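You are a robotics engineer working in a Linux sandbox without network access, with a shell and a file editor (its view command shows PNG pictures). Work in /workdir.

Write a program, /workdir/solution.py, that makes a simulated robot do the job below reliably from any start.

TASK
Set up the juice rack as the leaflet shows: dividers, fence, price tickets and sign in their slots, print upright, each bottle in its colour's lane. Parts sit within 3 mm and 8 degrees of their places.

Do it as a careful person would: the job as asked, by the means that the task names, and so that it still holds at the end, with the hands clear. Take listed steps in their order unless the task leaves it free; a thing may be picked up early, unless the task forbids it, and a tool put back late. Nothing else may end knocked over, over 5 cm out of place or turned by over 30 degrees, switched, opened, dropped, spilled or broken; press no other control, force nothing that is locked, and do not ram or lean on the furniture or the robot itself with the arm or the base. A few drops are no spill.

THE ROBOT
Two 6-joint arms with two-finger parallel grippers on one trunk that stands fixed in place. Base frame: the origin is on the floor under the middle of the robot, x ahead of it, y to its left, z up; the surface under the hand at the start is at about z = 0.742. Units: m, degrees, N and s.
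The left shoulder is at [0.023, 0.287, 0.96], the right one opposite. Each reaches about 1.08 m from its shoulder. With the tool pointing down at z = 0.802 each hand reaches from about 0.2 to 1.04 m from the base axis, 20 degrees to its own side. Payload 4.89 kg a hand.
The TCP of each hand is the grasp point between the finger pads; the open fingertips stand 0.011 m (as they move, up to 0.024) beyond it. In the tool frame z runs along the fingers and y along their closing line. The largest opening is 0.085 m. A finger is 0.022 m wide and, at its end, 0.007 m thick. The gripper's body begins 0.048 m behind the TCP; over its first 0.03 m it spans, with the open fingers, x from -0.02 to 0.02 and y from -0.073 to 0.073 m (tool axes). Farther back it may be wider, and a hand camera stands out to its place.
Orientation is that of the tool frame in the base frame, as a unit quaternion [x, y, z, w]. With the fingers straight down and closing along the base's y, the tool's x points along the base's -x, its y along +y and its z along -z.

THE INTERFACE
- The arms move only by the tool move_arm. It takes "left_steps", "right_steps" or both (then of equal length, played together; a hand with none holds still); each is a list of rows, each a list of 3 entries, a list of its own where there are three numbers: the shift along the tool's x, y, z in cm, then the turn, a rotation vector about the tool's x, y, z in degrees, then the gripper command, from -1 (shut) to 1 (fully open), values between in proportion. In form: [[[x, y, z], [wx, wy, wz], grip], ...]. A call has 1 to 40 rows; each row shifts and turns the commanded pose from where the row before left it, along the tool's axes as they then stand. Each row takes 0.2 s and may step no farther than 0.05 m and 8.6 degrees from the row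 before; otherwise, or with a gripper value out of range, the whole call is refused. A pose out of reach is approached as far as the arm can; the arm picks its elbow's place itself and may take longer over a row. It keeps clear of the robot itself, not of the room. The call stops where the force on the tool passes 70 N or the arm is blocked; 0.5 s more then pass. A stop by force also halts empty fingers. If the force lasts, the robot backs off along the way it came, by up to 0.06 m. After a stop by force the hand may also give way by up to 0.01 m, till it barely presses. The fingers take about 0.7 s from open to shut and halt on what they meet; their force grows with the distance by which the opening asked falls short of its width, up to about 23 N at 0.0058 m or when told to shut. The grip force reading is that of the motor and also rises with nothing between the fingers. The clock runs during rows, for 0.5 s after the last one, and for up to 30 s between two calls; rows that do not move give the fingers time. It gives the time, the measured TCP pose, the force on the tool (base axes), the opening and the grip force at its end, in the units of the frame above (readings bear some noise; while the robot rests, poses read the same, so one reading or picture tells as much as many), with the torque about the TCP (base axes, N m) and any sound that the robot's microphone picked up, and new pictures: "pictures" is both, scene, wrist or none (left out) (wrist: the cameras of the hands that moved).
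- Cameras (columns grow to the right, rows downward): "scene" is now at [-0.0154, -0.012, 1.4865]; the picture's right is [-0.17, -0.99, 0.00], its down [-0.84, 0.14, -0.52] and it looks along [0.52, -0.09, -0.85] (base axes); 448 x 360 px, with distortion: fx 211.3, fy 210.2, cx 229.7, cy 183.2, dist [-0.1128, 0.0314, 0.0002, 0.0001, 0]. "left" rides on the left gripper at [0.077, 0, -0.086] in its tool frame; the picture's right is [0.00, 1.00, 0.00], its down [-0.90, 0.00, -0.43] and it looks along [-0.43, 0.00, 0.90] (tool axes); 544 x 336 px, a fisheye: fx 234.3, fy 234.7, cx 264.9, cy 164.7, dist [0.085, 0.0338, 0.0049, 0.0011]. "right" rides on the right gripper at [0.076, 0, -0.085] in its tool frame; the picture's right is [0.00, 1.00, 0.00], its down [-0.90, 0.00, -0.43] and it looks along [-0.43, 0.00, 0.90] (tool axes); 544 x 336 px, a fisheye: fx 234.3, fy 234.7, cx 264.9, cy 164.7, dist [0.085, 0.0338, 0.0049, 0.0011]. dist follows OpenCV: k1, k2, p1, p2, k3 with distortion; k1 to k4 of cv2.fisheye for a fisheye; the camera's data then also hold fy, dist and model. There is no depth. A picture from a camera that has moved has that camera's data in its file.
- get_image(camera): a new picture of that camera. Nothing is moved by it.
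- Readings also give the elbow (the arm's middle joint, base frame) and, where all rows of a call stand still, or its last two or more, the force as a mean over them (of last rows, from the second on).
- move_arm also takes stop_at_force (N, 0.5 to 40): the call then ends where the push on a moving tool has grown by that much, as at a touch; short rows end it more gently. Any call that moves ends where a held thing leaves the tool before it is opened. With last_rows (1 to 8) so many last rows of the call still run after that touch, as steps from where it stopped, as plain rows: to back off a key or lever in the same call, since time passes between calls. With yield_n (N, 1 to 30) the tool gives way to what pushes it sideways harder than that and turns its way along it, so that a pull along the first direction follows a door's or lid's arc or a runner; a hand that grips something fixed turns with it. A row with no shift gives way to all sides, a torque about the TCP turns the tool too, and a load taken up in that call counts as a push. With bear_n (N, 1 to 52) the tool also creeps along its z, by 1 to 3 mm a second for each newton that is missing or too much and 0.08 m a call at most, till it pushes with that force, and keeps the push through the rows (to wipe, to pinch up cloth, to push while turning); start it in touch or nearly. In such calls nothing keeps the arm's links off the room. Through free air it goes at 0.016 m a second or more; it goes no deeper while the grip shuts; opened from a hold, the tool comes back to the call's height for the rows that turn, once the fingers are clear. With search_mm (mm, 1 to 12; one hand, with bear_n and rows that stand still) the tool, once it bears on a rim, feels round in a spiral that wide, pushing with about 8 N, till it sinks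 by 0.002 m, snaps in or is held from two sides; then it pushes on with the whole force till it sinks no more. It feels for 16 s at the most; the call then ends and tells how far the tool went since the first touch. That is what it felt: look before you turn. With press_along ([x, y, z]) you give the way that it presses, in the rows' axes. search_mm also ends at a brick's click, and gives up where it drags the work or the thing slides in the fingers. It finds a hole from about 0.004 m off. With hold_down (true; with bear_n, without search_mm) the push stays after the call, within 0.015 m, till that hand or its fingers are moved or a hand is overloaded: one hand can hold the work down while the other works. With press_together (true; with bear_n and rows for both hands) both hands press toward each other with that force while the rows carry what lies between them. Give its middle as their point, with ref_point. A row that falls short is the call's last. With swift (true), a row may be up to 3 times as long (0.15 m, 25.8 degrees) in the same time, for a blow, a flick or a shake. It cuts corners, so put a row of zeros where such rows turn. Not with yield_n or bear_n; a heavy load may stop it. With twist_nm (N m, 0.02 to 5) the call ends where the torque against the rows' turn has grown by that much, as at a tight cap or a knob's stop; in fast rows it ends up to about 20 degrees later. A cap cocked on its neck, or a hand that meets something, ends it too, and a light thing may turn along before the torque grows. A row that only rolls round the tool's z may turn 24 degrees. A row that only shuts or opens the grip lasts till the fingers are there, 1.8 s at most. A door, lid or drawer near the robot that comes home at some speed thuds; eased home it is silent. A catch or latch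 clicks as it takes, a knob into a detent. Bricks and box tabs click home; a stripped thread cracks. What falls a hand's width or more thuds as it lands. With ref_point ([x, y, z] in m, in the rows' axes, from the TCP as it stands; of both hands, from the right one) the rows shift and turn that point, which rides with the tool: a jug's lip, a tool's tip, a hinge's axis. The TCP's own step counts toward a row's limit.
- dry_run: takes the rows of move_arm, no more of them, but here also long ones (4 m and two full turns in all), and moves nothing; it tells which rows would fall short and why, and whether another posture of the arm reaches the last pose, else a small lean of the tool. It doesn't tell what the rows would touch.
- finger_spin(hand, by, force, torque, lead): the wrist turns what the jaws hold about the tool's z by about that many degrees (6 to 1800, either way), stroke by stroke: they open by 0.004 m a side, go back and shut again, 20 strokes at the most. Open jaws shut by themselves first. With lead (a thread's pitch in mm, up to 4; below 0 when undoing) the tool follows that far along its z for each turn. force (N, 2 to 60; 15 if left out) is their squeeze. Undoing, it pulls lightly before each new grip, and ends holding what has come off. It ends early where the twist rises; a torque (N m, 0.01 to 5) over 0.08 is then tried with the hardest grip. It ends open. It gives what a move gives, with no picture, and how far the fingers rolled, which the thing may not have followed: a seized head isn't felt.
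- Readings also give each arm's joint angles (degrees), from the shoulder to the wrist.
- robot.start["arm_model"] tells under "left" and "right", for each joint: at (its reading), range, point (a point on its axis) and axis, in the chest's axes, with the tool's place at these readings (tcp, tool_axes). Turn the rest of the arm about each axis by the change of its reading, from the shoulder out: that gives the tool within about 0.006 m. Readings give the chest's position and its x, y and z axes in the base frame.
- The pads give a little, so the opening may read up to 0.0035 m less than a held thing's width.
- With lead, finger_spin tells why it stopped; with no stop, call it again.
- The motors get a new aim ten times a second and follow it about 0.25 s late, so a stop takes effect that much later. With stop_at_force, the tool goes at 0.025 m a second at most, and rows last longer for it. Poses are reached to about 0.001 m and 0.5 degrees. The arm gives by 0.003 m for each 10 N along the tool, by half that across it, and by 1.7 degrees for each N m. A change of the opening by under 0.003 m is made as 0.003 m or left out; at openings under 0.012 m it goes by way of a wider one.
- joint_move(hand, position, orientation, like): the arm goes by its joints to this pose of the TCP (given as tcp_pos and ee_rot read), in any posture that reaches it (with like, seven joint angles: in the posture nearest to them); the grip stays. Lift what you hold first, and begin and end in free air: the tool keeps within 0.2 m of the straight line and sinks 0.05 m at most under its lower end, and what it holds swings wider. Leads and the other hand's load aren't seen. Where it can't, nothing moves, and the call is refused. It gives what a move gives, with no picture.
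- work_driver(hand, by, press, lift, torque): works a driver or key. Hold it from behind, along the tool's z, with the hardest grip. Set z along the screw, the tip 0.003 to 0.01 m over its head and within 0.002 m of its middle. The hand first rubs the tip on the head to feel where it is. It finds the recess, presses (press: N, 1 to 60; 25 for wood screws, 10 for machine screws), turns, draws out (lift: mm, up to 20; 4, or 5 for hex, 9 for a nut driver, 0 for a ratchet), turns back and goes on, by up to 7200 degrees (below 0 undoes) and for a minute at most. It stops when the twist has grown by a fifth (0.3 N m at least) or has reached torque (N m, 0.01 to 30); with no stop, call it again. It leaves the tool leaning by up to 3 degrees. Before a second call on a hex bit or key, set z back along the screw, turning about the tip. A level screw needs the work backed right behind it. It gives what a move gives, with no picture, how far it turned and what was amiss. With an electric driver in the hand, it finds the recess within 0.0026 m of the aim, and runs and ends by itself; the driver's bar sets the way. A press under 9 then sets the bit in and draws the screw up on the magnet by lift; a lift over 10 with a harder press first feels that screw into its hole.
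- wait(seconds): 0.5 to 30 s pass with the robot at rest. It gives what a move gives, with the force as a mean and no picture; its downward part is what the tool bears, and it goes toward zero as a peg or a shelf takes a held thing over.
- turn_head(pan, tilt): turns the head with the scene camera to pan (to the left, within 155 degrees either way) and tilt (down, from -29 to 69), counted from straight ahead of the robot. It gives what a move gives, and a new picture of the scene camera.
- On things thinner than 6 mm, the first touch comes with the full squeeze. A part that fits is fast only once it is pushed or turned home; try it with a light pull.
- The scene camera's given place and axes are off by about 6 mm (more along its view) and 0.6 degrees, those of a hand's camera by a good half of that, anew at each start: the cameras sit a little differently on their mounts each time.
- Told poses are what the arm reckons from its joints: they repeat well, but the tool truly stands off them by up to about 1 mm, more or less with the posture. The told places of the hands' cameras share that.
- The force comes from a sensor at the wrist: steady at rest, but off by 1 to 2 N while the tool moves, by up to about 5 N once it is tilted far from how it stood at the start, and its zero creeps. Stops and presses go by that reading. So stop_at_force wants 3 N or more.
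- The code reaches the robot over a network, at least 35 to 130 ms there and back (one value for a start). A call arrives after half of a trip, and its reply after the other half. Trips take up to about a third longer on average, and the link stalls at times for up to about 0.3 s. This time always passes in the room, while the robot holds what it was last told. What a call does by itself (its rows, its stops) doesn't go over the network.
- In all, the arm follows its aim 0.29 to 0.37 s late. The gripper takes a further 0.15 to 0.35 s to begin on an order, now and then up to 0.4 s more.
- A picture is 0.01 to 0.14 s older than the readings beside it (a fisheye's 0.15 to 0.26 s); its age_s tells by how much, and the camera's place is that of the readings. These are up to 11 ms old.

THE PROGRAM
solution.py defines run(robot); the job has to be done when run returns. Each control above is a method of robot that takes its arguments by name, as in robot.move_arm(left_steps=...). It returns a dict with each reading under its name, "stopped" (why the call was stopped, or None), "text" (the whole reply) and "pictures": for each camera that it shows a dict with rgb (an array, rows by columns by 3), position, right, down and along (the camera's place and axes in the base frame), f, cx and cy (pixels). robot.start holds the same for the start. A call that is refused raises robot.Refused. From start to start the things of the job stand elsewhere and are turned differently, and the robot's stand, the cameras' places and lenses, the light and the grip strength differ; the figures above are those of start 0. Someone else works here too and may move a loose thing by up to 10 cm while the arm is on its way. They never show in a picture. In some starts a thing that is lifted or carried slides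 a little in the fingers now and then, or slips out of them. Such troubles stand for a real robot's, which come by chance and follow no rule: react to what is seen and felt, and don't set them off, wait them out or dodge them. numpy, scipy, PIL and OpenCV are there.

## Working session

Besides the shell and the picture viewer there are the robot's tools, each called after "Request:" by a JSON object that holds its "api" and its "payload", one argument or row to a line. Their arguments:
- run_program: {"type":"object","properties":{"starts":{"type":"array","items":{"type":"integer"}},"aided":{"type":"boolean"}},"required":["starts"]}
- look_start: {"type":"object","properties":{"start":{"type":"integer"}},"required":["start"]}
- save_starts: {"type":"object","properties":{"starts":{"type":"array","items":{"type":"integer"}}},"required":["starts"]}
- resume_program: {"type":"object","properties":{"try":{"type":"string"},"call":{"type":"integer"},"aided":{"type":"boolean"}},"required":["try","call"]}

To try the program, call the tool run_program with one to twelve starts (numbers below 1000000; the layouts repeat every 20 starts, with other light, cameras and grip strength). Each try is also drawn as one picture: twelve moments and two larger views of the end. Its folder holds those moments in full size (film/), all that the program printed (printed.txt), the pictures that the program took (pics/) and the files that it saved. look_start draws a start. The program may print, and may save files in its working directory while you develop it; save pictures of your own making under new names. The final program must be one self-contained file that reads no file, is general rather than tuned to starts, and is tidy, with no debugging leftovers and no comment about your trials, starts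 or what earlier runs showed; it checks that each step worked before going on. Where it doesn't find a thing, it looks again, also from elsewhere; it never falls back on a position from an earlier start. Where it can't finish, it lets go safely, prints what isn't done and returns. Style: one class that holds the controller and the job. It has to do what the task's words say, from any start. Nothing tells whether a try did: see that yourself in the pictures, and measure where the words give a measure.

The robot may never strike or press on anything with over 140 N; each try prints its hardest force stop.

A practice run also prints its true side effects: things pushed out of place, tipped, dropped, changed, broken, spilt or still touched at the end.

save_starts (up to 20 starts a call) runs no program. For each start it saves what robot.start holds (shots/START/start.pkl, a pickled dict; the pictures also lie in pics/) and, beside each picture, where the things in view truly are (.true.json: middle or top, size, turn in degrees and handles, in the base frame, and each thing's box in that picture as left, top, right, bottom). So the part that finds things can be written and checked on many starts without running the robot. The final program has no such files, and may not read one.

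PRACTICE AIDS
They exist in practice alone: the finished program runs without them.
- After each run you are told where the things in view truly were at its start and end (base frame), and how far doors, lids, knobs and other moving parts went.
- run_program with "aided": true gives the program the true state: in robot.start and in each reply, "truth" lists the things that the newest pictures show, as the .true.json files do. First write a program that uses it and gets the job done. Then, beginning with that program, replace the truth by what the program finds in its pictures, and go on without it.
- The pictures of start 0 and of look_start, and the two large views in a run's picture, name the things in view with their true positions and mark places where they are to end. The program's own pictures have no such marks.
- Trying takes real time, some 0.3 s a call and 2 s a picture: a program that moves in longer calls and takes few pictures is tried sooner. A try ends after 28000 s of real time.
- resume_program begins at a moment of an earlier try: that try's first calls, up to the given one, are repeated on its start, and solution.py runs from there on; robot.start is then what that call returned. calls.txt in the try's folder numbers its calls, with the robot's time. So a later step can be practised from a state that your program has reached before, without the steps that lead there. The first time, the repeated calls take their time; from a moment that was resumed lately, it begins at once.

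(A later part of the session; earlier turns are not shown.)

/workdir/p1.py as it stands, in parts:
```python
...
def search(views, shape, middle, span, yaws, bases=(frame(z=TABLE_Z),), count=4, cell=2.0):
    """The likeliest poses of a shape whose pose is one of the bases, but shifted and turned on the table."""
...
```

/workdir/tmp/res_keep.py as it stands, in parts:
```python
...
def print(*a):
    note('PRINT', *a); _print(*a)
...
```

```bash
cd /workdir && sed -n 1,300p p1.py
```

```text
"""Sets up the juice rack in the order of its leaflet.

Lengths are in mm and angles in degrees. Poses are 4x4 matrices in the base frame. A thing's frame
has its origin in the middle of its underside, x along its length and z up. A hand's frame has its
origin at the TCP, z pointing back along the fingers, y along their closing line and its camera
on the -x side, so that a hand that points down has the frame of the thing that it holds.
"""
from functools import cache
from operator import itemgetter
from types import SimpleNamespace

import cv2
import numpy as np
from numpy.linalg import inv, norm
from scipy.spatial.transform import Rotation

TABLE_Z = 742.0
TOOL_TO_HAND = np.diag([-1.0, 1.0, -1.0, 1.0])

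# Length, thickness and height of the flat parts.
PLATES = {"divider": (100, 3, 58), "fence": (176, 3, 66), "ticket": (52, 2, 42), "sign": (176, 3, 70)}
PRINTED = ("ticket", "sign")
SLOT_DEPTHS = {"divider": 11, "fence": 11, "ticket": 11, "sign": 14}
SLOT_LEAD_IN = 1.5
DECK_Z = 16.0
WALL_Z = 125.0
SEAT_Z = 5.0
# Heights at which a plate may come to lie on the dividers, the back wall or the bottles.
PERCHES = (63.0, WALL_Z, 131.0)
# Radius and height along a bottle's side.
BOTTLE_SIDE = ((23, 0), (23, 74), (12.5, 100), (14, 100), (14, 115))
LABEL_HEIGHTS = (15, 58.7)
CAP_RADIUS, BOTTLE_HEIGHT = BOTTLE_SIDE[-1]
SIZES = {"bottle": (46, 46, BOTTLE_HEIGHT), **PLATES}
GRIP_WIDTHS = {"bottle": 2 * CAP_RADIUS, **{kind: size[1] for kind, size in PLATES.items()}}
TRAY_FLOOR = HOLDER_FLOOR = 4.0
HOLDER_SLOTS = (("divider", 88, -45), ("divider", -25, -45), ("fence", 50, 0), ("sign", 50, 45),
                ("ticket", -115, -45), ("ticket", -95, 0), ("ticket", -95, 45))
# Middle and half width of the hue, and least saturation.
HUES = {"pink": (347, 29, 0.15), "yellow": (49, 17, 0.45), "green": (96, 28, 0.35)}
# What a bottle's colour adds to the merit of a fit, as its rounded edges are faint.
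COLOUR_MERIT = 0.45
MAT_SIZE = (400, 550)


# ---------------------------------------------------------------- geometry

def frame(x=0.0, y=0.0, z=0.0, yaw=0.0, pitch=0.0, roll=0.0):
    pose = np.eye(4)
    pose[:3, :3] = Rotation.from_euler("ZYX", [yaw, pitch, roll], degrees=True).as_matrix()
    pose[:3, 3] = x, y, z
    return pose


def coordinates(pose):
    """The arguments of frame() that give this pose."""
    return np.r_[pose[:3, 3], Rotation.from_matrix(pose[:3, :3]).as_euler("ZYX", degrees=True)]


def carry(pose, points):
    return np.asarray(points, float) @ pose[:3, :3].T + pose[:3, 3]


def wrap(angle, period=360.0):
    return (angle + period / 2) % period - period / 2


def on_table(pose, z=TABLE_Z):
    x, y, _, yaw, _, _ = coordinates(pose)
    return frame(x, y, z, yaw)


def facing(pose):
    """The pose, turned half round if that brings a hand's camera to the robot's side."""
    return pose if abs(coordinates(pose)[3]) <= 90 else pose @ frame(yaw=180)


def lifted(hand, rise):
    """The hand's pose, moved upward in the plane between its fingers."""
    up = np.array([0, 0, 1]) - hand[2, 1] * hand[:3, 1]
    return frame(*up * rise / up[2]) @ hand


# ---------------------------------------------------------------- shapes
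# A shape has edges, to be matched with pictures. What lies behind it is hidden by its boxes, by its
# round side, or by its members, which are (shape, pose).
# An edge sample is three vectors: its place, its direction, and its brighter side (zero if unknown).

def line(start, end, bright=(0, 0, 0), spacing=4.0):
    start, end = np.array(start, float), np.array(end, float)
    length = norm(end - start)
    count = max(1, round(length / spacing))
    return [(start + (end - start) * (i + 0.5) / count, (end - start) / length, bright) for i in range(count)]


def rectangle(x0, x1, y0, y1, z, dark=False):
    return (line((x0, y0, z), (x1, y0, z), (0, -dark, 0)) + line((x0, y1, z), (x1, y1, z), (0, dark, 0))
            + line((x0, y0, z), (x0, y1, z), (-dark, 0, 0)) + line((x1, y0, z), (x1, y1, z), (dark, 0, 0)))


def posts(x0, x1, y0, y1, z0, z1):
    return [sample for x in (x0, x1) for y in (y0, y1) for sample in line((x, y, z0), (x, y, z1))]


def ring(radius, z):
    turns = np.linspace(0, 2 * np.pi, 36, endpoint=False)
    return [((radius * c, radius * s, z), (-s, c, 0), (0, 0, 0)) for c, s in zip(np.cos(turns), np.sin(turns))]


def make_shape(edges, boxes=(), side=None, members=()):
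    return SimpleNamespace(edges=np.array(edges, float).reshape(-1, 3, 3), boxes=np.array(boxes, float),
                           side=side, members=members)


def plate_shape(kind):
    length, thickness, height = PLATES[kind]
    plan = -length / 2, length / 2, -thickness / 2, thickness / 2
    return make_shape(rectangle(*plan, 0) + rectangle(*plan, height) + posts(*plan, 0, height), [(*plan, 0, height)])


def bottle_shape():
    (radius, _), (_, shoulder) = BOTTLE_SIDE[:2]
    edges = sum((ring(radius, z) for z in (0, *LABEL_HEIGHTS, shoulder)), ring(CAP_RADIUS, BOTTLE_HEIGHT))
    return make_shape(edges, side=np.array(BOTTLE_SIDE, float))


def slot_mouth(kind, seat, z):
    x, y, _ = seat[:3, 3]
    dx, dy, _ = abs(seat[:3, :3] @ PLATES[kind]) / 2 + SLOT_LEAD_IN
    return rectangle(x - dx, x + dx, y - dy, y + dy, z, dark=True)


def holder_shape():
    plan = -148, 148, -64, 64
    edges = sum((slot_mouth(kind, frame(x, y), DECK_Z) for kind, x, y in HOLDER_SLOTS), rectangle(*plan, DECK_Z))
    return make_shape(edges, [(*plan, 0, DECK_Z)])


def rack_shape():
    half, inner, depth, wall, side, side_z = 95.5, 90.3, 77.1, 65.5, -44.2, 57.5
    edges = (rectangle(-half, half, wall, depth, WALL_Z) + posts(-half, half, wall, depth, side_z, WALL_Z)
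             + line((-half, -depth, DECK_Z), (half, -depth, DECK_Z))
             + line((-inner, wall, DECK_Z), (inner, wall, DECK_Z)))
    boxes = [(-half, half, -depth, depth, 0, DECK_Z), (-half, half, wall, depth, 0, WALL_Z)]
    for way in (-1, 1):
        plan = (*sorted((way * inner, way * half)), side, wall)
        edges += (rectangle(*plan, side_z) + line((way * half, -depth, DECK_Z), (way * half, side, DECK_Z))
                  + line((way * inner, side, DECK_Z), (way * inner, wall, DECK_Z)))
        boxes.append((*plan, 0, side_z))
    for kind, _, place in LEAFLET:
        if kind in PLATES:
            edges += slot_mouth(kind, place, place[2, 3] + SLOT_DEPTHS[kind])
    return make_shape(edges, boxes)


def fingertip(opening):
    """How far the fingertips stand beyond the TCP."""
    return np.sqrt(57.5 ** 2 - (opening / 2 - 5.5) ** 2) - 33.0


def gripper_shape(opening):
    tip, gap = -fingertip(opening), opening / 2
    return make_shape([], [(-13, 13, gap - 1.5, gap + 14, tip - 2, 30), (-13, 13, -gap - 14, 1.5 - gap, tip - 2, 30),
                           (-20, 20, -78, 78, tip + 36, 110)])


@cache
def gripper_points(opening):
    """Points on the outside of a gripper and its camera."""
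    tip, gap = -fingertip(opening), opening / 2
    crank = np.radians(33.3) - np.arcsin((gap - 5.5) / 57.5)
    elbow = 37.6 + 31.7 * np.cos(crank), 82 - 31.7 * np.sin(crank)
    side = [(11, gap, tip), (11, gap + 7, tip), (8, gap + 12, tip + 5), (8, gap + 12, tip + 36),
            (13.5, gap + 17, tip + 43), (13.5, gap + 30, tip + 45), (13.5, *elbow), (13.5, elbow[0], elbow[1] + 5)]
    outline = np.array([edge[0] for a, b in zip(side, side[1:]) for edge in line(a, b)] + side)
    fingers = [outline * (x, y, 1) for x in (-1, 0, 1) for y in (-1, 1)]
    fittings = [(x, y, z) for x in (-98, -80, -62, 35, 55) for y in (-15, 15) for z in (83, 115)]
    return np.vstack([*fingers, fittings, [edge[0] for edge in ring(38, 100)]])


# The leaflet's steps: kind, colour and place in the rack, whose front is its -y side.
LANES = (("green", 60), ("yellow", 0), ("pink", -60))
LEAFLET = ([("divider", None, frame(x, 8.5, SEAT_Z, yaw=90)) for x in (30, -30)]
           + [("fence", None, frame(0, -48.5, SEAT_Z))]
           + [("bottle", colour, frame(x, y, DECK_Z, yaw=90)) for y in (37.5, -16.5) for colour, x in LANES]
           + [("ticket", colour, frame(x, -67.5, SEAT_Z)) for colour, x in LANES]
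           + [("sign", None, frame(0, 71.4, WALL_Z - SLOT_DEPTHS["sign"]))])
SHAPES = {"rack": rack_shape(), "holder": holder_shape(), "bottle": bottle_shape(),
          **{kind: plate_shape(kind) for kind in PLATES}}


def hidden_by(shape, points, eye):
    """Which points the shape hides from the eye, all in the shape's frame."""
    rays = eye - points + 1e-9
    hidden = np.zeros(len(points), bool)
    for box in shape.boxes:
        low, high = (box[0::2] + 0.05 - points) / rays, (box[1::2] - 0.05 - points) / rays
        enter, leave = np.minimum(low, high).max(1), np.maximum(low, high).min(1)
        hidden |= (enter < leave) & (leave > 0) & (enter < 1)
    if shape.side is not None:
        heights = np.arange(0.5, shape.side[-1, 1], 2.0)
        radii = np.interp(heights, shape.side[:, 1], shape.side[:, 0]) - 0.1
        along = (heights - points[:, 2:]) / rays[:, 2:]
        apart = norm(points[:, None, :2] + along[..., None] * rays[:, None, :2], axis=2)
        hidden |= ((apart < radii) & (along > 0) & (along < 1)).any(1)
    for member, pose in shape.members:
        back = inv(pose)
        hidden[~hidden] = hidden_by(member, carry(back, points[~hidden]), carry(back, eye))
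    return hidden


def clearance(points, things):
    """The least distance from the points to the (shape, pose) things, below zero inside one."""
    least = np.inf
    for shape, pose in things:
        local = carry(inv(pose), points)
        for box in shape.boxes:
            beyond = np.maximum(box[0::2] - local, local - box[1::2])
            least = min(least, (norm(beyond.clip(0), axis=1) + beyond.max(1).clip(None, 0)).min())
        if shape.side is not None:
            radii, heights = shape.side.T
            beside = norm(local[:, :2], axis=1) - np.interp(local[:, 2], heights, radii)
            least = min(least, np.max([beside, local[:, 2] - heights[-1], -local[:, 2]], axis=0).min())
    return least


def contour(shape, eye):
    """The shape's edges, with the outline that a round shape shows to this eye."""
    if shape.side is None:
        return shape.edges
    edges = list(shape.edges)
    distance, bearing = np.hypot(eye[0], eye[1]) + 1e-9, np.arctan2(eye[1], eye[0])
    for (r0, z0), (r1, z1) in zip(shape.side, shape.side[1:]):
        grazing = (r0 + (r1 - r0) * (eye[2] - z0) / (z1 - z0)) / distance if z1 > z0 else 1
        if abs(grazing) < 0.9:
            for turn in bearing + np.arccos(grazing) * np.array([-1, 1]):
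                c, s = np.cos(turn), np.sin(turn)
                edges += line((r0 * c, r0 * s, z0), (r1 * c, r1 * s, z1))
    return np.array(edges, float)


def joined(members):
    """One shape made of (shape, pose) members."""
    edges = [shape.edges @ pose[:3, :3].T + [pose[:3, 3], [0] * 3, [0] * 3] for shape, pose in members]
    return make_shape(np.concatenate(edges), members=members)


# ---------------------------------------------------------------- vision

def make_view(picture, mount=np.eye(4), blockers=()):
    """A picture with its camera's pose. The mount corrects the told pose; blockers are (shape, pose)."""
    told = np.eye(4)
    told[:3, :3] = Rotation.from_matrix(np.array([picture[key] for key in ("right", "down", "along")]).T).as_matrix()
    told[:3, 3] = np.array(picture["position"]) * 1000
    return SimpleNamespace(rgb=np.asarray(picture["rgb"], np.float32), lens=picture, told=told,
                           pose=told @ mount, blockers=list(blockers))


def to_pixels(lens, points):
    """Projects points that are given in the camera's frame."""
    x, y, z = np.moveaxis(points, -1, 0)
    k = lens["dist"]
    if lens["model"] == "fisheye":
        radius = np.hypot(x, y) + 1e-9
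        angle = np.arctan2(radius, z)
        scale = angle * np.polyval([k[3], k[2], k[1], k[0], 1], angle ** 2) / radius
    else:
        z = np.maximum(z, 1.0)
        scale = np.polyval([k[4], k[1], k[0], 1], (x * x + y * y) / z ** 2) / z
    return np.stack([lens["f"] * x * scale + lens["cx"], lens["fy"] * y * scale + lens["cy"]], -1)


def project(view, points):
    return to_pixels(view.lens, carry(inv(view.pose), points))


def in_sight(view, points, others=()):
    """Which points lie inside the picture with nothing known in front of them."""
    size = np.array(view.rgb.shape[1::-1])
    pixels = project(view, points)
    seen = ((pixels > 4) & (pixels < size - 5)).all(1) & (norm(pixels - size / 2, axis=1) < 0.52 * size[0])
    seen[seen] = ~hidden_by(make_shape([], members=[*view.blockers, *others]), points[seen], view.pose[:3, 3])
    return seen


def sample(image, pixels):
    pixels = np.clip(pixels, -10, 2000).astype(np.float32)
    return cv2.remap(image, pixels[..., 0], pixels[..., 1], cv2.INTER_CUBIC, borderMode=cv2.BORDER_REPLICATE)


def plan_grid(middle, span, z, cell):
    steps = np.arange(-round(span / cell), round(span / cell) + 1) * cell
    x, y = np.meshgrid(middle[0] + steps, middle[1] + steps, indexing="ij")
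    return np.stack([x, y, np.full_like(x, z)], -1)


def to_hsv(rgb):
    flat = np.clip(rgb, 0, 255).astype(np.float32).reshape(-1, 1, 3) / 255
    return np.moveaxis(cv2.cvtColor(flat, cv2.COLOR_RGB2HSV).reshape(np.shape(rgb)), -1, 0)
```

```bash
cd /workdir && sed -n 300,580p p1.py
```

```text
def edge_field(view, grid):
    """Edges on a level grid, as complex numbers whose angle is twice that of the edge's normal."""
    plan = cv2.GaussianBlur(np.log(sample(view.rgb, project(view, grid)).clip(0) + 20), (0, 0), 0.6)
    slope = np.gradient(plan, axis=0) + 1j * np.gradient(plan, axis=1)
    field = (slope ** 2).mean(2)
    field *= in_sight(view, grid.reshape(-1, 3)).reshape(field.shape) / (abs(field) + 0.04 ** 2)
    return np.array([cv2.GaussianBlur(part.astype(np.float32), (0, 0), 0.8) for part in (field.real, field.imag)])


def search(views, shape, middle, span, yaws, bases=(frame(z=TABLE_Z),), count=4, cell=2.0):
    """The likeliest poses of a shape whose pose is one of the bases, but shifted and turned on the table."""
    margin = int(max(norm(carry(base, shape.edges[:, 0])[:, :2], axis=1).max() for base in bases) / cell) + 2
    places = plan_grid(middle, span, 0, cell)
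    size, poses = len(places), []

    @cache
    def field(z):
        return sum(edge_field(view, plan_grid(middle, (size // 2 + margin) * cell, z, cell)) for view in views)

    for base in bases:
        points, ways = carry(base, shape.edges[:, 0]), shape.edges[:, 1] @ base[:3, :3].T
        level, lengthwise = abs(ways[:, 2]) < 0.8, abs(ways[:, 0]) > abs(ways[:, 1])
        groups = [np.flatnonzero(level & (lengthwise == which)) for which in (True, False)]
        groups = [group[::max(1, len(group) // 80)] for group in groups]
        weights = np.concatenate([np.full(len(group), 1 / max(30, len(group))) for group in groups])
        points, ways = points[np.concatenate(groups)], ways[np.concatenate(groups)]
        best, best_yaw = np.full((size, size), -np.inf, np.float32), np.zeros((size, size))
        for yaw in yaws:
            cells = (carry(frame(yaw=yaw), points)[:, :2] / cell).round().astype(int) + margin
            doubled = 2 * (np.arctan2(ways[:, 1], ways[:, 0]) + np.radians(yaw))
            score = np.zeros((size, size), np.float32)
            for (i, j), z, angle, weight in zip(cells, (points[:, 2] / 2).round() * 2, doubled, weights):
                for part, share in zip(field(z), (-np.cos(angle), -np.sin(angle))):
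                    cv2.scaleAdd(part[i:i + size, j:j + size], weight * share, score, score)
            best_yaw[score > best] = yaw
            best = np.maximum(best, score)
        peaks = np.argwhere((best >= cv2.dilate(best, np.ones((7, 7)))) & (best > 0))
        peaks = sorted(map(tuple, peaks), key=lambda peak: -best[peak])[:count]
        poses += [frame(*places[peak], yaw=best_yaw[peak]) @ base for peak in peaks]
    return poses


def match_edges(view, shape, pose, reach, others=()):
    """Finds, for each edge sample in sight, the picture's edge within reach pixels of it."""
    edges = contour(shape, carry(inv(pose), view.pose[:3, 3]))
    edges = edges[in_sight(view, carry(pose, edges[:, 0]), [(shape, pose), *others])]
    points = edges[:, 0]
    if not len(points):
        return SimpleNamespace(points=points, pixels=np.zeros((0, 2)), normals=np.zeros((0, 2)), found=np.zeros(0, bool))
    pixels = project(view, carry(pose, points))
    ways = project(view, carry(pose, points + edges[:, 1])) - pixels
    ways /= norm(ways, axis=1, keepdims=True) + 1e-9
    normals = ways[:, ::-1] * [-1, 1]
    bright = np.sign(((project(view, carry(pose, points + edges[:, 2])) - pixels) * normals).sum(1))[:, None]
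    offsets = np.arange(-reach - 0.75, reach + 0.76, 0.25)
    across = pixels[:, None] + offsets[:, None] * normals[:, None]
    profile = sum(sample(view.rgb, across + shift * ways[:, None]) for shift in (-1, 0, 1)) / 3
    slope, offsets = profile[:, 4:] - profile[:, :-4], offsets[3:-3]
    strength = np.where(bright != 0, slope.mean(2) * bright, np.sqrt((slope ** 2).mean(2)))
    before, here, after = strength[:, :-2], strength[:, 1:-1], strength[:, 2:]
    merit = np.where((here >= before) & (here > after) & (here > 4), here * np.exp(-(offsets / reach) ** 2), 0)
    found = merit.max(1) > 0
    peak = np.flatnonzero(found), merit[found].argmax(1)
    shift = offsets[peak[1]] + 0.125 * (before - after)[peak] / (before - 2 * here + after)[peak]
    pixels[found] += shift[:, None] * normals[found]
    return SimpleNamespace(points=points, pixels=pixels, normals=normals, found=found)


def misfit(views, matches, pose):
    """How many pixels each edge sample lies from the edge that it was matched with."""
    return np.concatenate([((project(view, carry(pose, match.points)) - match.pixels) * match.normals).sum(1)
                           for view, match in zip(views, matches)])


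def judged(views, matches, pose):
    """A pose with the share of its edges that the views bear out: in all, and in the worst direction."""
    errors = misfit(views, matches, pose)
    agreed = np.concatenate([match.found for match in matches]) & (abs(errors) < 0.7)
    slopes = np.stack([misfit(views, matches, pose @ frame(*step)) - errors for step in np.eye(3)], 1)
    shares = np.linalg.solve(slopes.T @ slopes + 0.1 * np.eye(3), slopes[agreed].T @ slopes[agreed])
    share, quality = agreed.sum() / (len(agreed) + 3), np.linalg.eigvals(shares).real.min()
    return SimpleNamespace(pose=pose, matches=matches, share=share, quality=quality, merit=share + quality)


def solve(errors, used, values, spread, scale):
    """Robust least squares. Each value is drawn toward zero by its spread, and fixed if that is zero."""
    spread = np.asarray(spread, float)
    values, free = values.copy(), np.flatnonzero(spread)
    for _ in range(4):
        now = errors(values)
        slopes = np.stack([(errors(values + 0.01 * step) - now) / 0.01 for step in np.eye(len(values))[free]], 1)
        weighted = slopes.T * used / (1 + (now / scale) ** 2)
        prior = 1 / spread[free] ** 2
        values[free] -= np.linalg.solve(weighted @ slopes + np.diag(prior), weighted @ now + prior * values[free])
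    return values


def fit(views, shape, pose, spread, others=(), reaches=(5, 3, 2, 1.5)):
    """Refines a pose, whose coordinates may be off by about the spread."""
    values = np.zeros(6)
    for reach in reaches:
        matches = [match_edges(view, shape, pose @ frame(*values), reach, others) for view in views]
        found = np.concatenate([match.found for match in matches])
        values = solve(lambda v: misfit(views, matches, pose @ frame(*v)), found, values, spread, reach / 4)
    return judged(views, matches, pose @ frame(*values))


def calibrate(views, matches, shape, pose):
    """Finds how a hand's camera truly sits on its mount, from several views of one shape."""
    def errors(v):
        for view in views:
            view.pose = view.told @ frame(*v[:6])
        return misfit(views, matches, pose @ frame(*v[6:]))

    values = np.zeros(10)
    for reach in (12, 3, 2, 1.5):
        found = np.concatenate([match.found for match in matches])
        values = solve(errors, found, values, (3, 3, 5, 0.3, 0.3, 0.3, 20, 20, 0.1, 5), reach / 4)
        errors(values)
        matches = [match_edges(view, shape, pose @ frame(*values[6:]), min(reach, 3)) for view in views]
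    pose = pose @ frame(*values[6:])
    quality = min(judged([view], [match], pose).quality for view, match in zip(views, matches))
    return SimpleNamespace(mount=frame(*values[:6]), pose=pose, quality=quality)


def find_mat(view):
    """The middle of the green mat on which the job stands."""
    grid = plan_grid((550, 0), 550, TABLE_Z, 5)
    hue, saturation, _ = to_hsv(sample(view.rgb, project(view, grid)))
    green = (abs(hue - 135) < 40) & (saturation > 0.18) & in_sight(view, grid.reshape(-1, 3)).reshape(hue.shape)
    green = cv2.morphologyEx(green.astype(np.uint8), cv2.MORPH_OPEN, np.ones((2, 2)))
    covered = cv2.boxFilter(green.astype(np.float32), -1, (MAT_SIZE[1] // 5, MAT_SIZE[0] // 5),
                            borderType=cv2.BORDER_CONSTANT)
    return grid[covered > 0.99 * covered.max()].mean(0) if covered.max() > 0.08 else None


def colour_at(view, points, share, others=()):
    """The juice colour that more than this share of the points show, if there is one."""
    points = points[in_sight(view, points, others)]
    if len(points) < 3:
        return None
    hue, saturation, value = to_hsv(sample(view.rgb, project(view, points)[None]))
    saturation[value > 0.97] *= 2  # Glare pales a colour.
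    shares = {colour: np.mean((abs(wrap(hue - middle)) < width) & (saturation > least))
              for colour, (middle, width, least) in HUES.items()}
    colour = max(shares, key=shares.get)
    return colour if shares[colour] > share else None


def part_colour(views, kind, pose):
    """The colour of a bottle's shoulder and cap, or of the band along a ticket's top."""
    if kind == "bottle":
        points = [edge[0] for radius, z in ((18, 80), (15, 90), (9, BOTTLE_HEIGHT)) for edge in ring(radius, z)[::4]]
        share, others = 0.6, []
    elif kind == "ticket":
        _, thickness, height = PLATES[kind]
        band = [(0, height)] + [(side * thickness / 2, height - down) for side in (-1, 1) for down in (0.5, 2, 4)]
        points = [(x, y, z) for x in range(-22, 23, 4) for y, z in band]
        share, others = 0.4, [(SHAPES[kind], pose)]
    else:
        return None
    return next(filter(None, (colour_at(view, carry(pose, points), share, others) for view in views)), None)


def find(view, shape, middle, span, others=(), yaws=range(0, 360, 2)):
    """The best fit of a shape that stands anywhere within span of the middle."""
    guesses = search([view], shape, middle, span, yaws) or [frame(*middle[:2], TABLE_Z)]
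    fits = [fit([view], shape, guess @ frame(yaw=yaw), (8, 8, 5, 3, 0, 0), others)
            for guess in guesses for yaw in (0, 180)]
    return max(fits, key=lambda result: result.merit)


def find_bottles(view, middle, span, floor, others):
    """(colour, pose) of the bottles within span of the middle that stand about this high over the table."""
    shape, from_above = SHAPES["bottle"], make_shape(ring(*BOTTLE_SIDE[1]) + ring(*BOTTLE_SIDE[-1]))
    spread = 4, 4, 1, 0, 0, 0
    fits = [fit([view], shape, guess, spread, others, (3, 2, 1.5))
            for guess in search([view], from_above, middle, span, [0], [frame(z=TABLE_Z + floor)], count=200)
            if part_colour([view], "bottle", guess)]
    bottles = []
    for result in sorted(fits, key=lambda result: -result.quality):
        if all(norm((result.pose - pose)[:2, 3]) > 44 for _, pose in bottles):
            result = fit([view], shape, result.pose, spread, others + [(shape, pose) for _, pose in bottles], (2, 1.5))
            colour = part_colour([view], "bottle", result.pose)
            if colour and result.quality > 0.3:
                bottles.append((colour, on_table(result.pose, TABLE_Z + floor)))
    return bottles


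def leaning(angle):
    """A plate's lean within the play of its slot."""
    return frame(z=6, roll=angle) @ frame(z=-6)


def find_in_slot(views, kind, seat, others):
    """The best fit of a plate that is seated, stands on the slot's mouth, or has one end on its rim."""
    def best(guesses, leans, spread):
        return max((fit(views, SHAPES[kind], seat @ leaning(lean) @ guess, spread, others, (3, 2, 1.5))
                    for guess in guesses for lean in leans), key=lambda result: result.merit)

    seated = best([frame(y=y) for y in (-0.7, 0.7)], (0, -2.5, 2.5, -5, 5), (0.7, 0.5, 0.1, 0.3, 0, 2))
    half, depth = PLATES[kind][0] / 2, SLOT_DEPTHS[kind]
    steepest = np.degrees(depth / (2 * half))
    guesses = [frame(end * (half - shift), pitch=end * share * steepest) @ frame(-end * half)
               for end in (-1, 1) for share, shift in ((0.5, 0), (0.9, 2), (1, 5), (1, 8))]
    askew = best(guesses + [frame(z=depth / 2), frame(z=depth - 1)], (0, -4, 4), (2, 0.3, 0.2, 0.2, 0.2, 2))
    seated.alt = askew #dev
    askew.alt = seated #dev
    return askew if askew.merit > seated.merit + 0.03 else seated


def face_points(kind, shares=np.linspace(0, 1, 9)):
    """Rows of points across a part, at these shares of its height."""
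    length, _, height = SIZES[kind]
    return np.array([[(x, 0, share * height) for x in np.arange(-length / 2, length / 2 + 1, 2)] for share in shares])


def turned_over(kind, pose):
    """The same plate with its top and foot exchanged."""
    return pose @ frame(z=PLATES[kind][2], pitch=180)


def laid_flat(kind, pose, floor):
    _, thickness, height = PLATES[kind]
    return on_table(pose @ frame(z=height / 2), TABLE_Z + floor + thickness / 2) @ frame(0, height / 2, roll=90)


def print_contrast(views, kind, pose, others):
    """How much print shows along a plate's top. Its foot is plain."""
    points, steps = carry(pose, face_points(kind, (0.8, 0.85, 0.9))[:, 3:-3]), [0]
    for view in views:
        seen = in_sight(view, points.reshape(-1, 3) + (0, 0, 2), others).reshape(points.shape[:2])
        shades = np.log(sample(view.rgb, project(view, points)).clip(0) + 20).mean(2)
        steps += list(abs(np.diff(shades))[seen[:, 1:] & seen[:, :-1]])
    return np.mean(steps)


def resting_poses(kind):
    """The ways in which a fallen part may lie, lean or stand, but for its place and turn on the table."""
    length, _, height = SIZES[kind]
    tilts = [(0, roll) for roll in (90, 78, 66, 54, 42, 28, 14, 0)]
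    if kind == "bottle":
        tilts, floors = tilts + [(0, 102), (0, 114)], (0, 8, DECK_Z, 24)
    else:
        tilts, floors = tilts + [(np.degrees(rise / length), 90) for rise in (12, 24)], (0, DECK_Z)
    tilts = [frame(pitch=pitch, roll=roll) @ frame(z=-height / 2) for pitch, roll in tilts]
    rests = [(tilt, floor) for tilt in tilts for floor in floors] + [(tilts[0], floor) for floor in PERCHES]
    outline = SHAPES[kind].edges[:, 0]
    return [frame(z=TABLE_Z + floor - carry(tilt, outline)[:, 2].min()) @ tilt for tilt, floor in rests]


def find_fallen(views, kind, colour, middle, span, others):
    """Score and pose of a fallen part within span of the middle, with its upper side toward +y."""
    shape = SHAPES[kind]
    outline, edges = shape.edges[:, 0], contour(shape, (0, 1e4, 0))
    upper_side = make_shape(edges[edges[:, 0, 1] > -2])

    def scored(guess):
        result = fit(views, shape, guess, (4, 4, 4, 5, 5, 5), others, (4, 3, 2, 1.5))
        in_view = np.mean([len(match.points) for match in result.matches]) / len(edges)
        possible = (in_view > 0.25 and carry(result.pose, outline)[:, 2].min() > TABLE_Z - 3
                    and clearance(carry(result.pose, face_points(kind)[4, 3:-3]) + (0, 0, 3), others) > 0
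                    and part_colour(views, kind, result.pose) == colour)
        score = result.merit + 2 * result.share * in_view + COLOUR_MERIT * (kind == "bottle")
        return score * possible, result.pose @ frame(yaw=180 * (result.pose[2, 1] < 0))

    guesses = search(views, upper_side, middle, span, range(0, 360, 3), resting_poses(kind), count=5)
    if kind == "bottle":
        guesses = [guess for guess in guesses if part_colour(views, kind, guess) == colour]
    score, best = max(map(scored, guesses), key=itemgetter(0), default=(0, None))
    if not score:
        return 0, None
    if kind == "bottle":
        # The edges of the label are easily taken for those of the foot and the shoulder.
        return max((scored(best @ frame(z=way * LABEL_HEIGHTS[0])) for way in (-1, 0, 1)), key=itemgetter(0))
    flats = [laid_flat(kind, best, floor) for floor in (0, DECK_Z)]
    best = next((flat for flat in flats if abs(carry(flat - best, outline)).max() < 3), best)
    return score, max(best, turned_over(kind, best), key=lambda pose: (
        print_contrast(views, kind, pose, others) if kind in PRINTED else pose[2, 2] + 0.3 * pose[0, 0]))
```

```bash
cd /workdir && ls | head -80 && ls -d */ | head; python - <<E
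import glob,re,collections
d=collections.defaultdict(list)
for f in sorted(glob.glob('*/0[23]*_start*/printed.txt')):
    L=open(f).read().splitlines()
    name=None
    for l in L:
        m=re.search(r'(\w+) seen',l)
        if m: name=m.group(1)
        m=re.search(r'   width ([\d.]+)\s*$',l)
        if m: d[name].append((float(m.group(1)),f))
import numpy as np
for k,v in d.items():
    w=np.array([a for a,_ in v]); print(k,len(w),np.percentile(w,[0,1,5,50,95,99,100]).round(2), sorted(v)[-4:])
E
```

```text
base.py
dbg.py
drops.py
dv.py
e1.py
e2.py
ed.py
fit0.py
ik.py
inj.py
m1.py
m2.py
mk.sh
mkset.py
n.sh
p1.py
p2.py
pics
res.py
runs
sc.py
shots
solution.py
st.py
start0
t1.py
t10.py
t11.py
t12.py
t13.py
t14.py
t15.py
t16.py
t17.py
t18.py
t2.py
t3.py
t4.py
t5.py
t6.py
t7.py
t8.py
t9.py
tmp
tr.py
up.py
vis0.py
pics/
runs/
shots/
start0/
tmp/
```

```bash
cd /workdir && ls runs | tail -30; grep -h "width" runs/029_start70/printed.txt | head -20; cat dbg.py
```

```text
028_start68
028_start69
029_start70
029_start71
029_start72
029_start73
029_start74
029_start75
029_start76
029_start77
029_start78
029_start79
030_start0
030_start10
030_start12
030_start15
030_start17
030_start19
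030_start3
030_start8
031_start15
032_start19
033_start1
033_start11
033_start13
033_start16
033_start2
033_start5
033_start6
033_start9


import pickle as _pk, time as _tm
np.set_printoptions(suppress=True, precision=2, linewidth=170)
_run = run
class _Rec:
    def __init__(s, robot):
        s._r = robot; s.start = robot.start; s.Refused = robot.Refused; s.log = []; s.t0 = _tm.time()
        s._add('start', {}, robot.start)
    def _add(s, name, kw, r):
        r = dict(r); r['pictures'] = {c: {**p, 'rgb': cv2.imencode('.png', p['rgb'])[1]} for c, p in (r.get('pictures') or {}).items()}
        job = _job[0]; st = None
        if job is not None:
            st = _pk.dumps({k: v for k, v in vars(job).items() if k not in ('robot', 'reading')})
        s.log.append((name, kw, r, st))
    def __getattr__(s, name):
        def call(**kw):
            r = getattr(s._r, name)(**kw); s._add(name, kw, r)
            if r.get('stopped'): note('STOP', r['stopped'][:110])
            for l in r['text'].split('\n'):
                if any(k in l for k in ('sound', 'heard', 'short')) : note('TEXT', l[:160])
            return r
        return call
_job = [None]; _rec = [None]; _notes = []
def note(*a):
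    _notes.append(f'[{len(_rec[0].log)-1}] ' + ' '.join(str(round(float(x), 2)) if isinstance(x, (float, np.floating)) else str(x) for x in a))
_print = print
def print(*a):
    note('PRINT', *a); _print(*a)
def run(robot):
    r = _rec[0] = _Rec(robot)
    try:
        _job[0] = JuiceRackJob(r); _job[0].run()
    finally:
        _pk.dump(r.log, open('log.pkl', 'wb')); open('notes.txt', 'w').write('\n'.join(_notes) + '\n'); _print('real', round(_tm.time() - r.t0))

def truth(job, part, pose):
    ht = PLATES[part.kind][2] if part.kind in PLATES else 115; exp = carry(pose, (0, 0, ht / 2))
    T = [t for t in job.reading.get('truth', []) if part.kind in t['name'] and 'holder' not in t['name'] and 'tray' not in t['name']]
    if not T: return None
    t = min(T, key=lambda t: norm(np.array(t['centre']) * 1000 - exp))
    return f"TRUE {((np.array(t['centre']) * 1000 - exp) @ pose[:3, :3]).round(1)} {t.get('tilt')} {t['foot_top_z']}"
```

```bash
cd /workdir && python - <<E
import glob,re,collections
d=collections.defaultdict(list)
for f in sorted(glob.glob('runs/0[23]*_start*/notes.txt')):
    L=open(f).read().splitlines()
    name=None
    for l in L:
        m=re.search(r'(\w+) seen',l)
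        if m and 'PRINT' not in l: name=m.group(1)
        m=re.search(r'\]    width ([\d.]+)\s*$',l)
        if m: d[name].append((float(m.group(1)),f[5:16]))
import numpy as np
for k,v in d.items():
    w=np.array([a for a,_ in v]); print(k,len(w),np.percentile(w,[0,1,5,50,95,99,100]).round(2), sorted(v)[-7:])
E
```

```text
divider 143 [0.   0.   0.   2.8  3.2  3.26 5.9 ] [(3.2, '026_start50'), (3.2, '029_start76'), (3.2, '033_start1/'), (3.2, '033_start1/'), (3.2, '033_start2/'), (3.3, '028_start60'), (5.9, '033_start16')]
fence 77 [2.6  2.68 2.7  2.8  3.3  4.4  4.4 ] [(3.2, '033_start6/'), (3.2, '033_start9/'), (3.3, '028_start60'), (3.3, '028_start66'), (4.4, '022_start14'), (4.4, '022_start4/'), (4.4, '022_start9/')]
bottle 310 [28.3 28.3 28.3 28.8 28.9 28.9 28.9] [(28.9, '033_start2/'), (28.9, '033_start2/'), (28.9, '033_start5/'), (28.9, '033_start5/'), (28.9, '033_start5/'), (28.9, '033_start5/'), (28.9, '033_start5/')]
ticket 145 [0.   0.   1.9  2.   2.2  2.31 2.4 ] [(2.2, '033_start1/'), (2.2, '033_start13'), (2.2, '033_start13'), (2.2, '033_start13'), (2.2, '033_start13'), (2.4, '026_start49'), (2.4, '026_start49')]
sign 50 [ 0.    1.27  2.7   2.9   3.2   7.08 10.8 ] [(3.2, '026_start49'), (3.2, '026_start49'), (3.2, '028_start62'), (3.2, '029_start76'), (3.2, '033_start13'), (3.2, '033_start9/'), (10.8, '022_start7/')]
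```

```bash
cd /workdir && grep -n "seek\|PRINT" runs/033_start11/notes.txt | head -40; cat dv.py; grep -n "survey rack\|PRINT" runs/033_start6/notes.txt | tail -50
```

```text
26:[34] PRINT divider: the divider left the fingers
38:[55] seek [481.2  -9.7 758. ] <277> [477.99  11.82 754.44  96.09  -8.2    0.03] TRUE [-0.8 -0.5 -0. ] 8 [0.747, 0.819]
59:[81] PRINT divider: [injected transit]
71:[101] seek [539.9  -2.6 758. ] <150>
72:[109] seek [418.1  170.52 758.  ] <185> [ 476.71  213.38  758.29 -179.93    0.15    1.89] TRUE [  2.8 146.9 -15.1] 90 [0.742, 0.813]
73:[117] seek [509.49  -0.82 758.  ] <155>
74:[125] seek [310.83 -29.17 758.  ] <121>
75:[133] seek [550.83 -29.17 758.  ] <154>
76:[141] seek [310.83 160.83 758.  ] <139>
77:[149] seek [550.83 160.83 758.  ] <177>
80:[157] seek [ 310.83 -219.17  758.  ] <154>
81:[165] seek [ 550.83 -219.17  758.  ] <143>
82:[165] PRINT divider: no divider is in sight
94:[185] seek [539.9  -2.6 758. ] <196> [478.88 -17.38 747.04  96.49  -0.26   1.58] TRUE [ 3.3 -1.7  0. ] 1 [0.747, 0.805]
95:[193] seek [418.16 170.6  758.  ] <158>
96:[201] seek [509.53  -0.67 758.  ] <150>
161:[261] PRINT fence: the slot's end was not felt
209:[307] PRINT fence: it is not seen sitting in its place
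219:[327] seek [505.2  47.8 758. ] <270> [505.53  48.37 760.96   6.59   1.88   0.04] TRUE [ 0.3 -0.5  0.1] 2 [0.757, 0.83]
274:[376] PRINT fence: it is not seen sitting in its place
284:[396] seek [504.2  48.  758. ] <279> [507.47  48.39 760.87   6.66   1.52   0.07] TRUE [ 0.6 -0.5  0.2] 2 [0.758, 0.83]
339:[445] PRINT fence: it is not seen sitting in its place
349:[465] seek [505.5  48.  758. ] <274> [506.16  47.98 761.03   6.8    1.86   0.2 ] TRUE [ 0.8 -0.1  0. ] 2 [0.758, 0.83]
401:[513] PRINT fence: it is not seen sitting in its place
412:[535] seek [506.7  48.2 758. ] <273> [ 506.8    48.44  761.08 -173.53    0.14    0.28] TRUE [-0.2  0.6 -0.1] 0 [0.761, 0.827]
464:[583] PRINT fence: it is not seen sitting in its place
474:[603] seek [507.1  47.6 758. ] <294> [ 506.51   48.18  761.25 -173.7     0.09    0.25] TRUE [-0.5  0.4 -0.3] 0 [0.761, 0.827]
526:[651] PRINT fence: it is not seen sitting in its place
536:[671] seek [506.8  48.  758. ] <293> [ 506.58   48.37  761.06 -173.33    0.01    0.29] TRUE [-0.4  0.6 -0.1] 0 [0.761, 0.827]
591:[720] PRINT fence: it is not seen sitting in its place
601:[740] seek [506.2  48.8 758. ] <294> [ 506.73   48.8   761.07 -173.44    0.04    0.35] TRUE [-0.3  0.  -0.1] 0 [0.761, 0.827]
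653:[788] PRINT fence: it is not seen sitting in its place
663:[808] seek [505.9  48.5 758. ] <288> [ 506.45   48.43  761.05 -173.32    0.05    0.31] TRUE [-0.5  0.7 -0.1] 0 [0.761, 0.827]
715:[856] PRINT fence: it is not seen sitting in its place
725:[876] seek [507.2  48.4 758. ] <283> [ 507.29   48.77  761.27 -173.34    0.06    0.31] TRUE [-0.8  0.  -0.3] 0 [0.761, 0.827]
777:[924] PRINT fence: it is not seen sitting in its place
787:[944] seek [506.7  48.5 758. ] <272> [ 506.9    48.51  761.04 -173.65    0.1     0.35] TRUE [-1.1  0.8 -0. ] 0 [0.761, 0.827]
839:[992] PRINT fence: it is not seen sitting in its place
840:[992] PRINT Giving up: 12 attempts at the fence failed. Not done: fence, green bottle, yellow bottle, pink bottle, green bottle, yellow bottle, pink bottle, green ticket, yellow ticket, pink ticket, sign.
import pickle,time,json,glob,os,sys
from p1 import *
np.set_printoptions(suppress=True,precision=2,linewidth=170)
def hand_of(view):
    c=np.eye(4);c[:3,:3]=np.array([[0,1,0],[-.903,0,-.4295],[-.4295,0,.903]]).T;c[:3,3]=76.5,0,-85.5
    return view.told@inv(c)@TOOL_TO_HAND
def vw(p,mount=np.eye(4),w=85):
    v=make_view(p,mount)
    if p['model']=='fisheye': v.blockers=[(gripper_shape(w),hand_of(v))]
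    return v
def draw(view,items,s=2,flip=True,others=()):
    im=cv2.resize((255*(view.rgb[:,:,::-1]/255)**.8).astype(np.uint8),None,fx=s,fy=s,interpolation=cv2.INTER_CUBIC)
    for shape,pose in items:
        e=contour(shape,carry(inv(pose),view.pose[:3,3]));P=carry(pose,e[:,0]);P=P[in_sight(view,P,list(items)+list(others))]
        for q in project(view,P): cv2.circle(im,tuple(((q+.5)*s).astype(int)),1,(255,0,255),-1)
    return im[::-1,::-1].copy() if flip else im
def tile(ims,cols,name='tmp/a.png'):
    h=max(i.shape[0] for i in ims);w=max(i.shape[1] for i in ims);rows=(len(ims)+cols-1)//cols
    o=np.zeros((rows*h,cols*w,3),np.uint8)
    for k,i in enumerate(ims): o[k//cols*h:k//cols*h+i.shape[0],k%cols*w:k%cols*w+i.shape[1]]=i
    cv2.imwrite(name,o)
def rundir(n,s=None): return glob.glob(f'/workdir/runs/{int(n):03d}_'+('*' if s is None else f'start{s}'))[0]
def load(n,s=None):
    L=pickle.load(open(rundir(n,s)+'/log.pkl','rb'))
    for e in L:
        for p in e[2]['pictures'].values(): p['rgb']=cv2.imdecode(p['rgb'],1)
    return L
def hp(r,h):
    pose=frame(*np.array(r[h+'_tcp_pos'])*1000);pose[:3,:3]=Rotation.from_quat(r[h+'_ee_rot']).as_matrix();return pose@TOOL_TO_HAND
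def at(L,i):
    "view, state, reading of picture call i"
    st=SimpleNamespace(**pickle.loads(L[i][3]));h=L[i][1]['camera'];r=next(L[j][2] for j in range(i,-1,-1) if 'time' in L[j][2])
    if h=='scene': return make_view(L[i][2]['pictures'][h]),st,r
    v=make_view(L[i][2]['pictures'][h],st.mounts.get(h,np.eye(4)),[(gripper_shape(r[h+'_grip_width']*1000),hp(r,h))]);v.hand=hp(r,h);v.h=h
    return v,st,r
def calls(L,a=0,b=10000):
    for i,(n,kw,r,_) in list(enumerate(L))[a:b]:
        if n=='move_arm':
            h='left' if 'left_steps' in kw else 'right'
            print(i,r['time'],h[0],len(kw[h+'_steps']),coordinates(hp(r,h)).round(1),'w',round(r[h+'_grip_width']*1000,1),r[h+'_grasp_force'],'F',r[h+'_ft_force'],(r['stopped'] or '')[:60])
        else: print(i,n,kw if n!='dry_run' else '')
def show(L,idx,cols=3,s=1.15,name='tmp/a.png'):
    ims=[]
    for i in idx:
        h,p=next(iter(L[i][2]['pictures'].items()));im=draw(make_view(p),[],s,h!='scene');cv2.putText(im,str(i),(5,20),0,.7,(0,255,255),2);ims.append(im)
    tile(ims,cols,name)

def state(L,i): return SimpleNamespace(**pickle.loads(L[i][3]))
def inhand(L,a=1,b=10000):
    r=L[0][2]
    for i,e in list(enumerate(L))[a:b]:
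        if 'time' not in e[2]: continue
        r=e[2];st=state(L,i)
        if not st.held: continue
        h=st.hand;H=hp(r,h);k=st.held.kind;ht=PLATES[k][2] if k in PLATES else 115
        exp=carry(H@st.held.in_hand,(0,0,ht/2))
        T=[t for t in r.get('truth',[]) if k in t['name']]
        if not T: print(i,k,'no truth');continue
        t=min(T,key=lambda t:norm(np.array(t['centre'])*1000-exp))
        d=(np.array(t['centre'])*1000-exp)@H[:3,:3]
        print(i,r['time'],k,'z',round(H[2,3],1),'off',d.round(1),'tilt',t.get('tilt'),t['foot_top_z'],'w',round(r[h+'_grip_width']*1000,1),'F',r[h+'_ft_force'],(r['stopped'] or '')[:50])
def jobat(L,i):
    "a job object with the state before call i"
    import solution as S
    j=S.JuiceRackJob.__new__(S.JuiceRackJob);vars(j).update(pickle.loads(L[i][3]));j.reading=next(L[k][2] for k in range(i,-1,-1) if 'time' in L[k][2]);return j
def crop(v,items,centre,s=5,r=200,others=()):
    c=project(v,centre).astype(int)*s+r;im=cv2.copyMakeBorder(draw(v,items,s,False,others),r,r,r,r,0)
    return im[c[1]-r:c[1]+r,c[0]-r:c[0]+r][::-1,::-1].copy()
def lines(n,s,key):
    import re
    return [(int(re.match(r'\[(\d+)',l)[1]),l) for l in open(rundir(n,s)+'/notes.txt') if key in l]
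def pics(L,i,n=2): return [j for j in range(i+1) if L[j][0]=='get_image'][-n:]
198:[283] survey rack [ 490.26 -109.11  741.26   -1.55    0.      0.  ] 0.66 0.83
215:[365] PRINT pink ticket: no pink ticket is in sight
216:[367] survey rack [517.71 118.69 733.45 176.65   0.     0.  ] 0.36 0.55
217:[369] survey rack [ 425.83 -155.94  736.54   -0.18    0.      0.  ] 0.33 0.36
218:[371] survey rack [617.95 -26.99 739.84 -93.26   0.     0.  ] 0.17 0.33
219:[373] survey rack [614.17 202.53 741.62  86.74   0.     0.  ] 0.24 0.32
220:[375] PRINT pink ticket: the rack is not in sight
221:[377] survey rack [ 484.42 -161.64  744.46  178.57    0.      0.  ] 0.32 0.36
222:[379] survey rack [ 426.14 -155.62  737.73    0.08    0.      0.  ] 0.26 0.34
223:[381] survey rack [615.55  13.01 741.25 -93.4    0.     0.  ] 0.14 0.37
224:[383] survey rack [615.65 202.46 743.25 -94.84   0.     0.  ] 0.23 0.33
225:[385] PRINT pink ticket: the rack is not in sight
226:[387] survey rack [621.08  10.24 739.19 -91.48   0.     0.  ] 0.17 0.3
227:[389] survey rack [ 426.   -156.15  736.91   -0.26    0.      0.  ] 0.35 0.37
228:[391] survey rack [616.28 -26.86 738.48  86.16   0.     0.  ] 0.15 0.37
229:[393] survey rack [616.8  202.33 743.68 -94.04   0.     0.  ] 0.18 0.31
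230:[395] PRINT pink ticket: the rack is not in sight
231:[397] survey rack [619.48 199.73 745.67  87.17   0.     0.  ] 0.21 0.49
232:[399] survey rack [ 426.18 -154.07  740.26    0.13    0.      0.  ] 0.28 0.31
233:[401] survey rack [617.3  -26.71 740.38 -93.35   0.     0.  ] 0.14 0.33
234:[403] survey rack [617.2  202.55 742.9  -93.13   0.     0.  ] 0.22 0.31
235:[405] PRINT pink ticket: the rack is not in sight
236:[407] survey rack [518.04 118.78 731.74 176.75   0.     0.  ] 0.38 0.54
243:[415] PRINT pink ticket: the rack is not where it was
244:[417] survey rack [ 485.3  -164.4   743.36  176.1     0.      0.  ] 0.29 0.34
245:[419] survey rack [ 416.14 -144.6   741.41   -8.38    0.      0.  ] 0.26 0.32
246:[421] survey rack [616.78 -26.29 741.04 -93.68   0.     0.  ] 0.18 0.34
247:[423] survey rack [615.38 202.82 743.6  -95.11   0.     0.  ] 0.22 0.31
248:[425] PRINT pink ticket: the rack is not in sight
249:[427] survey rack [621.05   9.5  740.46 -93.2    0.     0.  ] 0.15 0.37
250:[429] survey rack [ 426.11 -155.75  737.67   -0.22    0.      0.  ] 0.29 0.32
251:[431] survey rack [615.77  13.3  740.97 -93.54   0.     0.  ] 0.13 0.38
252:[433] survey rack [615.64 202.97 743.45 -95.53   0.     0.  ] 0.21 0.32
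253:[435] PRINT pink ticket: the rack is not in sight
254:[437] survey rack [619.21 199.63 743.21  86.88   0.     0.  ] 0.15 0.44
255:[439] survey rack [ 425.83 -153.93  739.64    0.02    0.      0.  ] 0.32 0.35
256:[441] survey rack [614.88  13.01 742.53 -93.38   0.     0.  ] 0.17 0.4
257:[443] survey rack [617.68 202.59 742.53 -94.34   0.     0.  ] 0.22 0.34
258:[445] PRINT pink ticket: the rack is not in sight
259:[447] survey rack [517.99 118.48 732.57 176.66   0.     0.  ] 0.34 0.56
260:[449] survey rack [ 424.53 -156.41  737.42   -1.11    0.      0.  ] 0.32 0.35
261:[451] survey rack [617.09  13.11 740.13 -93.29   0.     0.  ] 0.12 0.38
262:[453] survey rack [617.28 202.49 742.78 -93.83   0.     0.  ] 0.24 0.33
263:[455] PRINT pink ticket: the rack is not in sight
264:[457] survey rack [ 485.83 -157.52  732.97 -178.04    0.      0.  ] 0.26 0.35
265:[459] survey rack [ 426.7  -156.74  736.09    0.43    0.      0.  ] 0.28 0.33
266:[461] survey rack [619.55  13.11 738.68 -93.19   0.     0.  ] 0.15 0.38
267:[463] survey rack [615.79 202.75 745.36 -93.93   0.     0.  ] 0.2 0.3
268:[465] PRINT pink ticket: the rack is not in sight
269:[465] PRINT Giving up: 12 attempts at the pink ticket failed. Not done: pink ticket, sign.
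```

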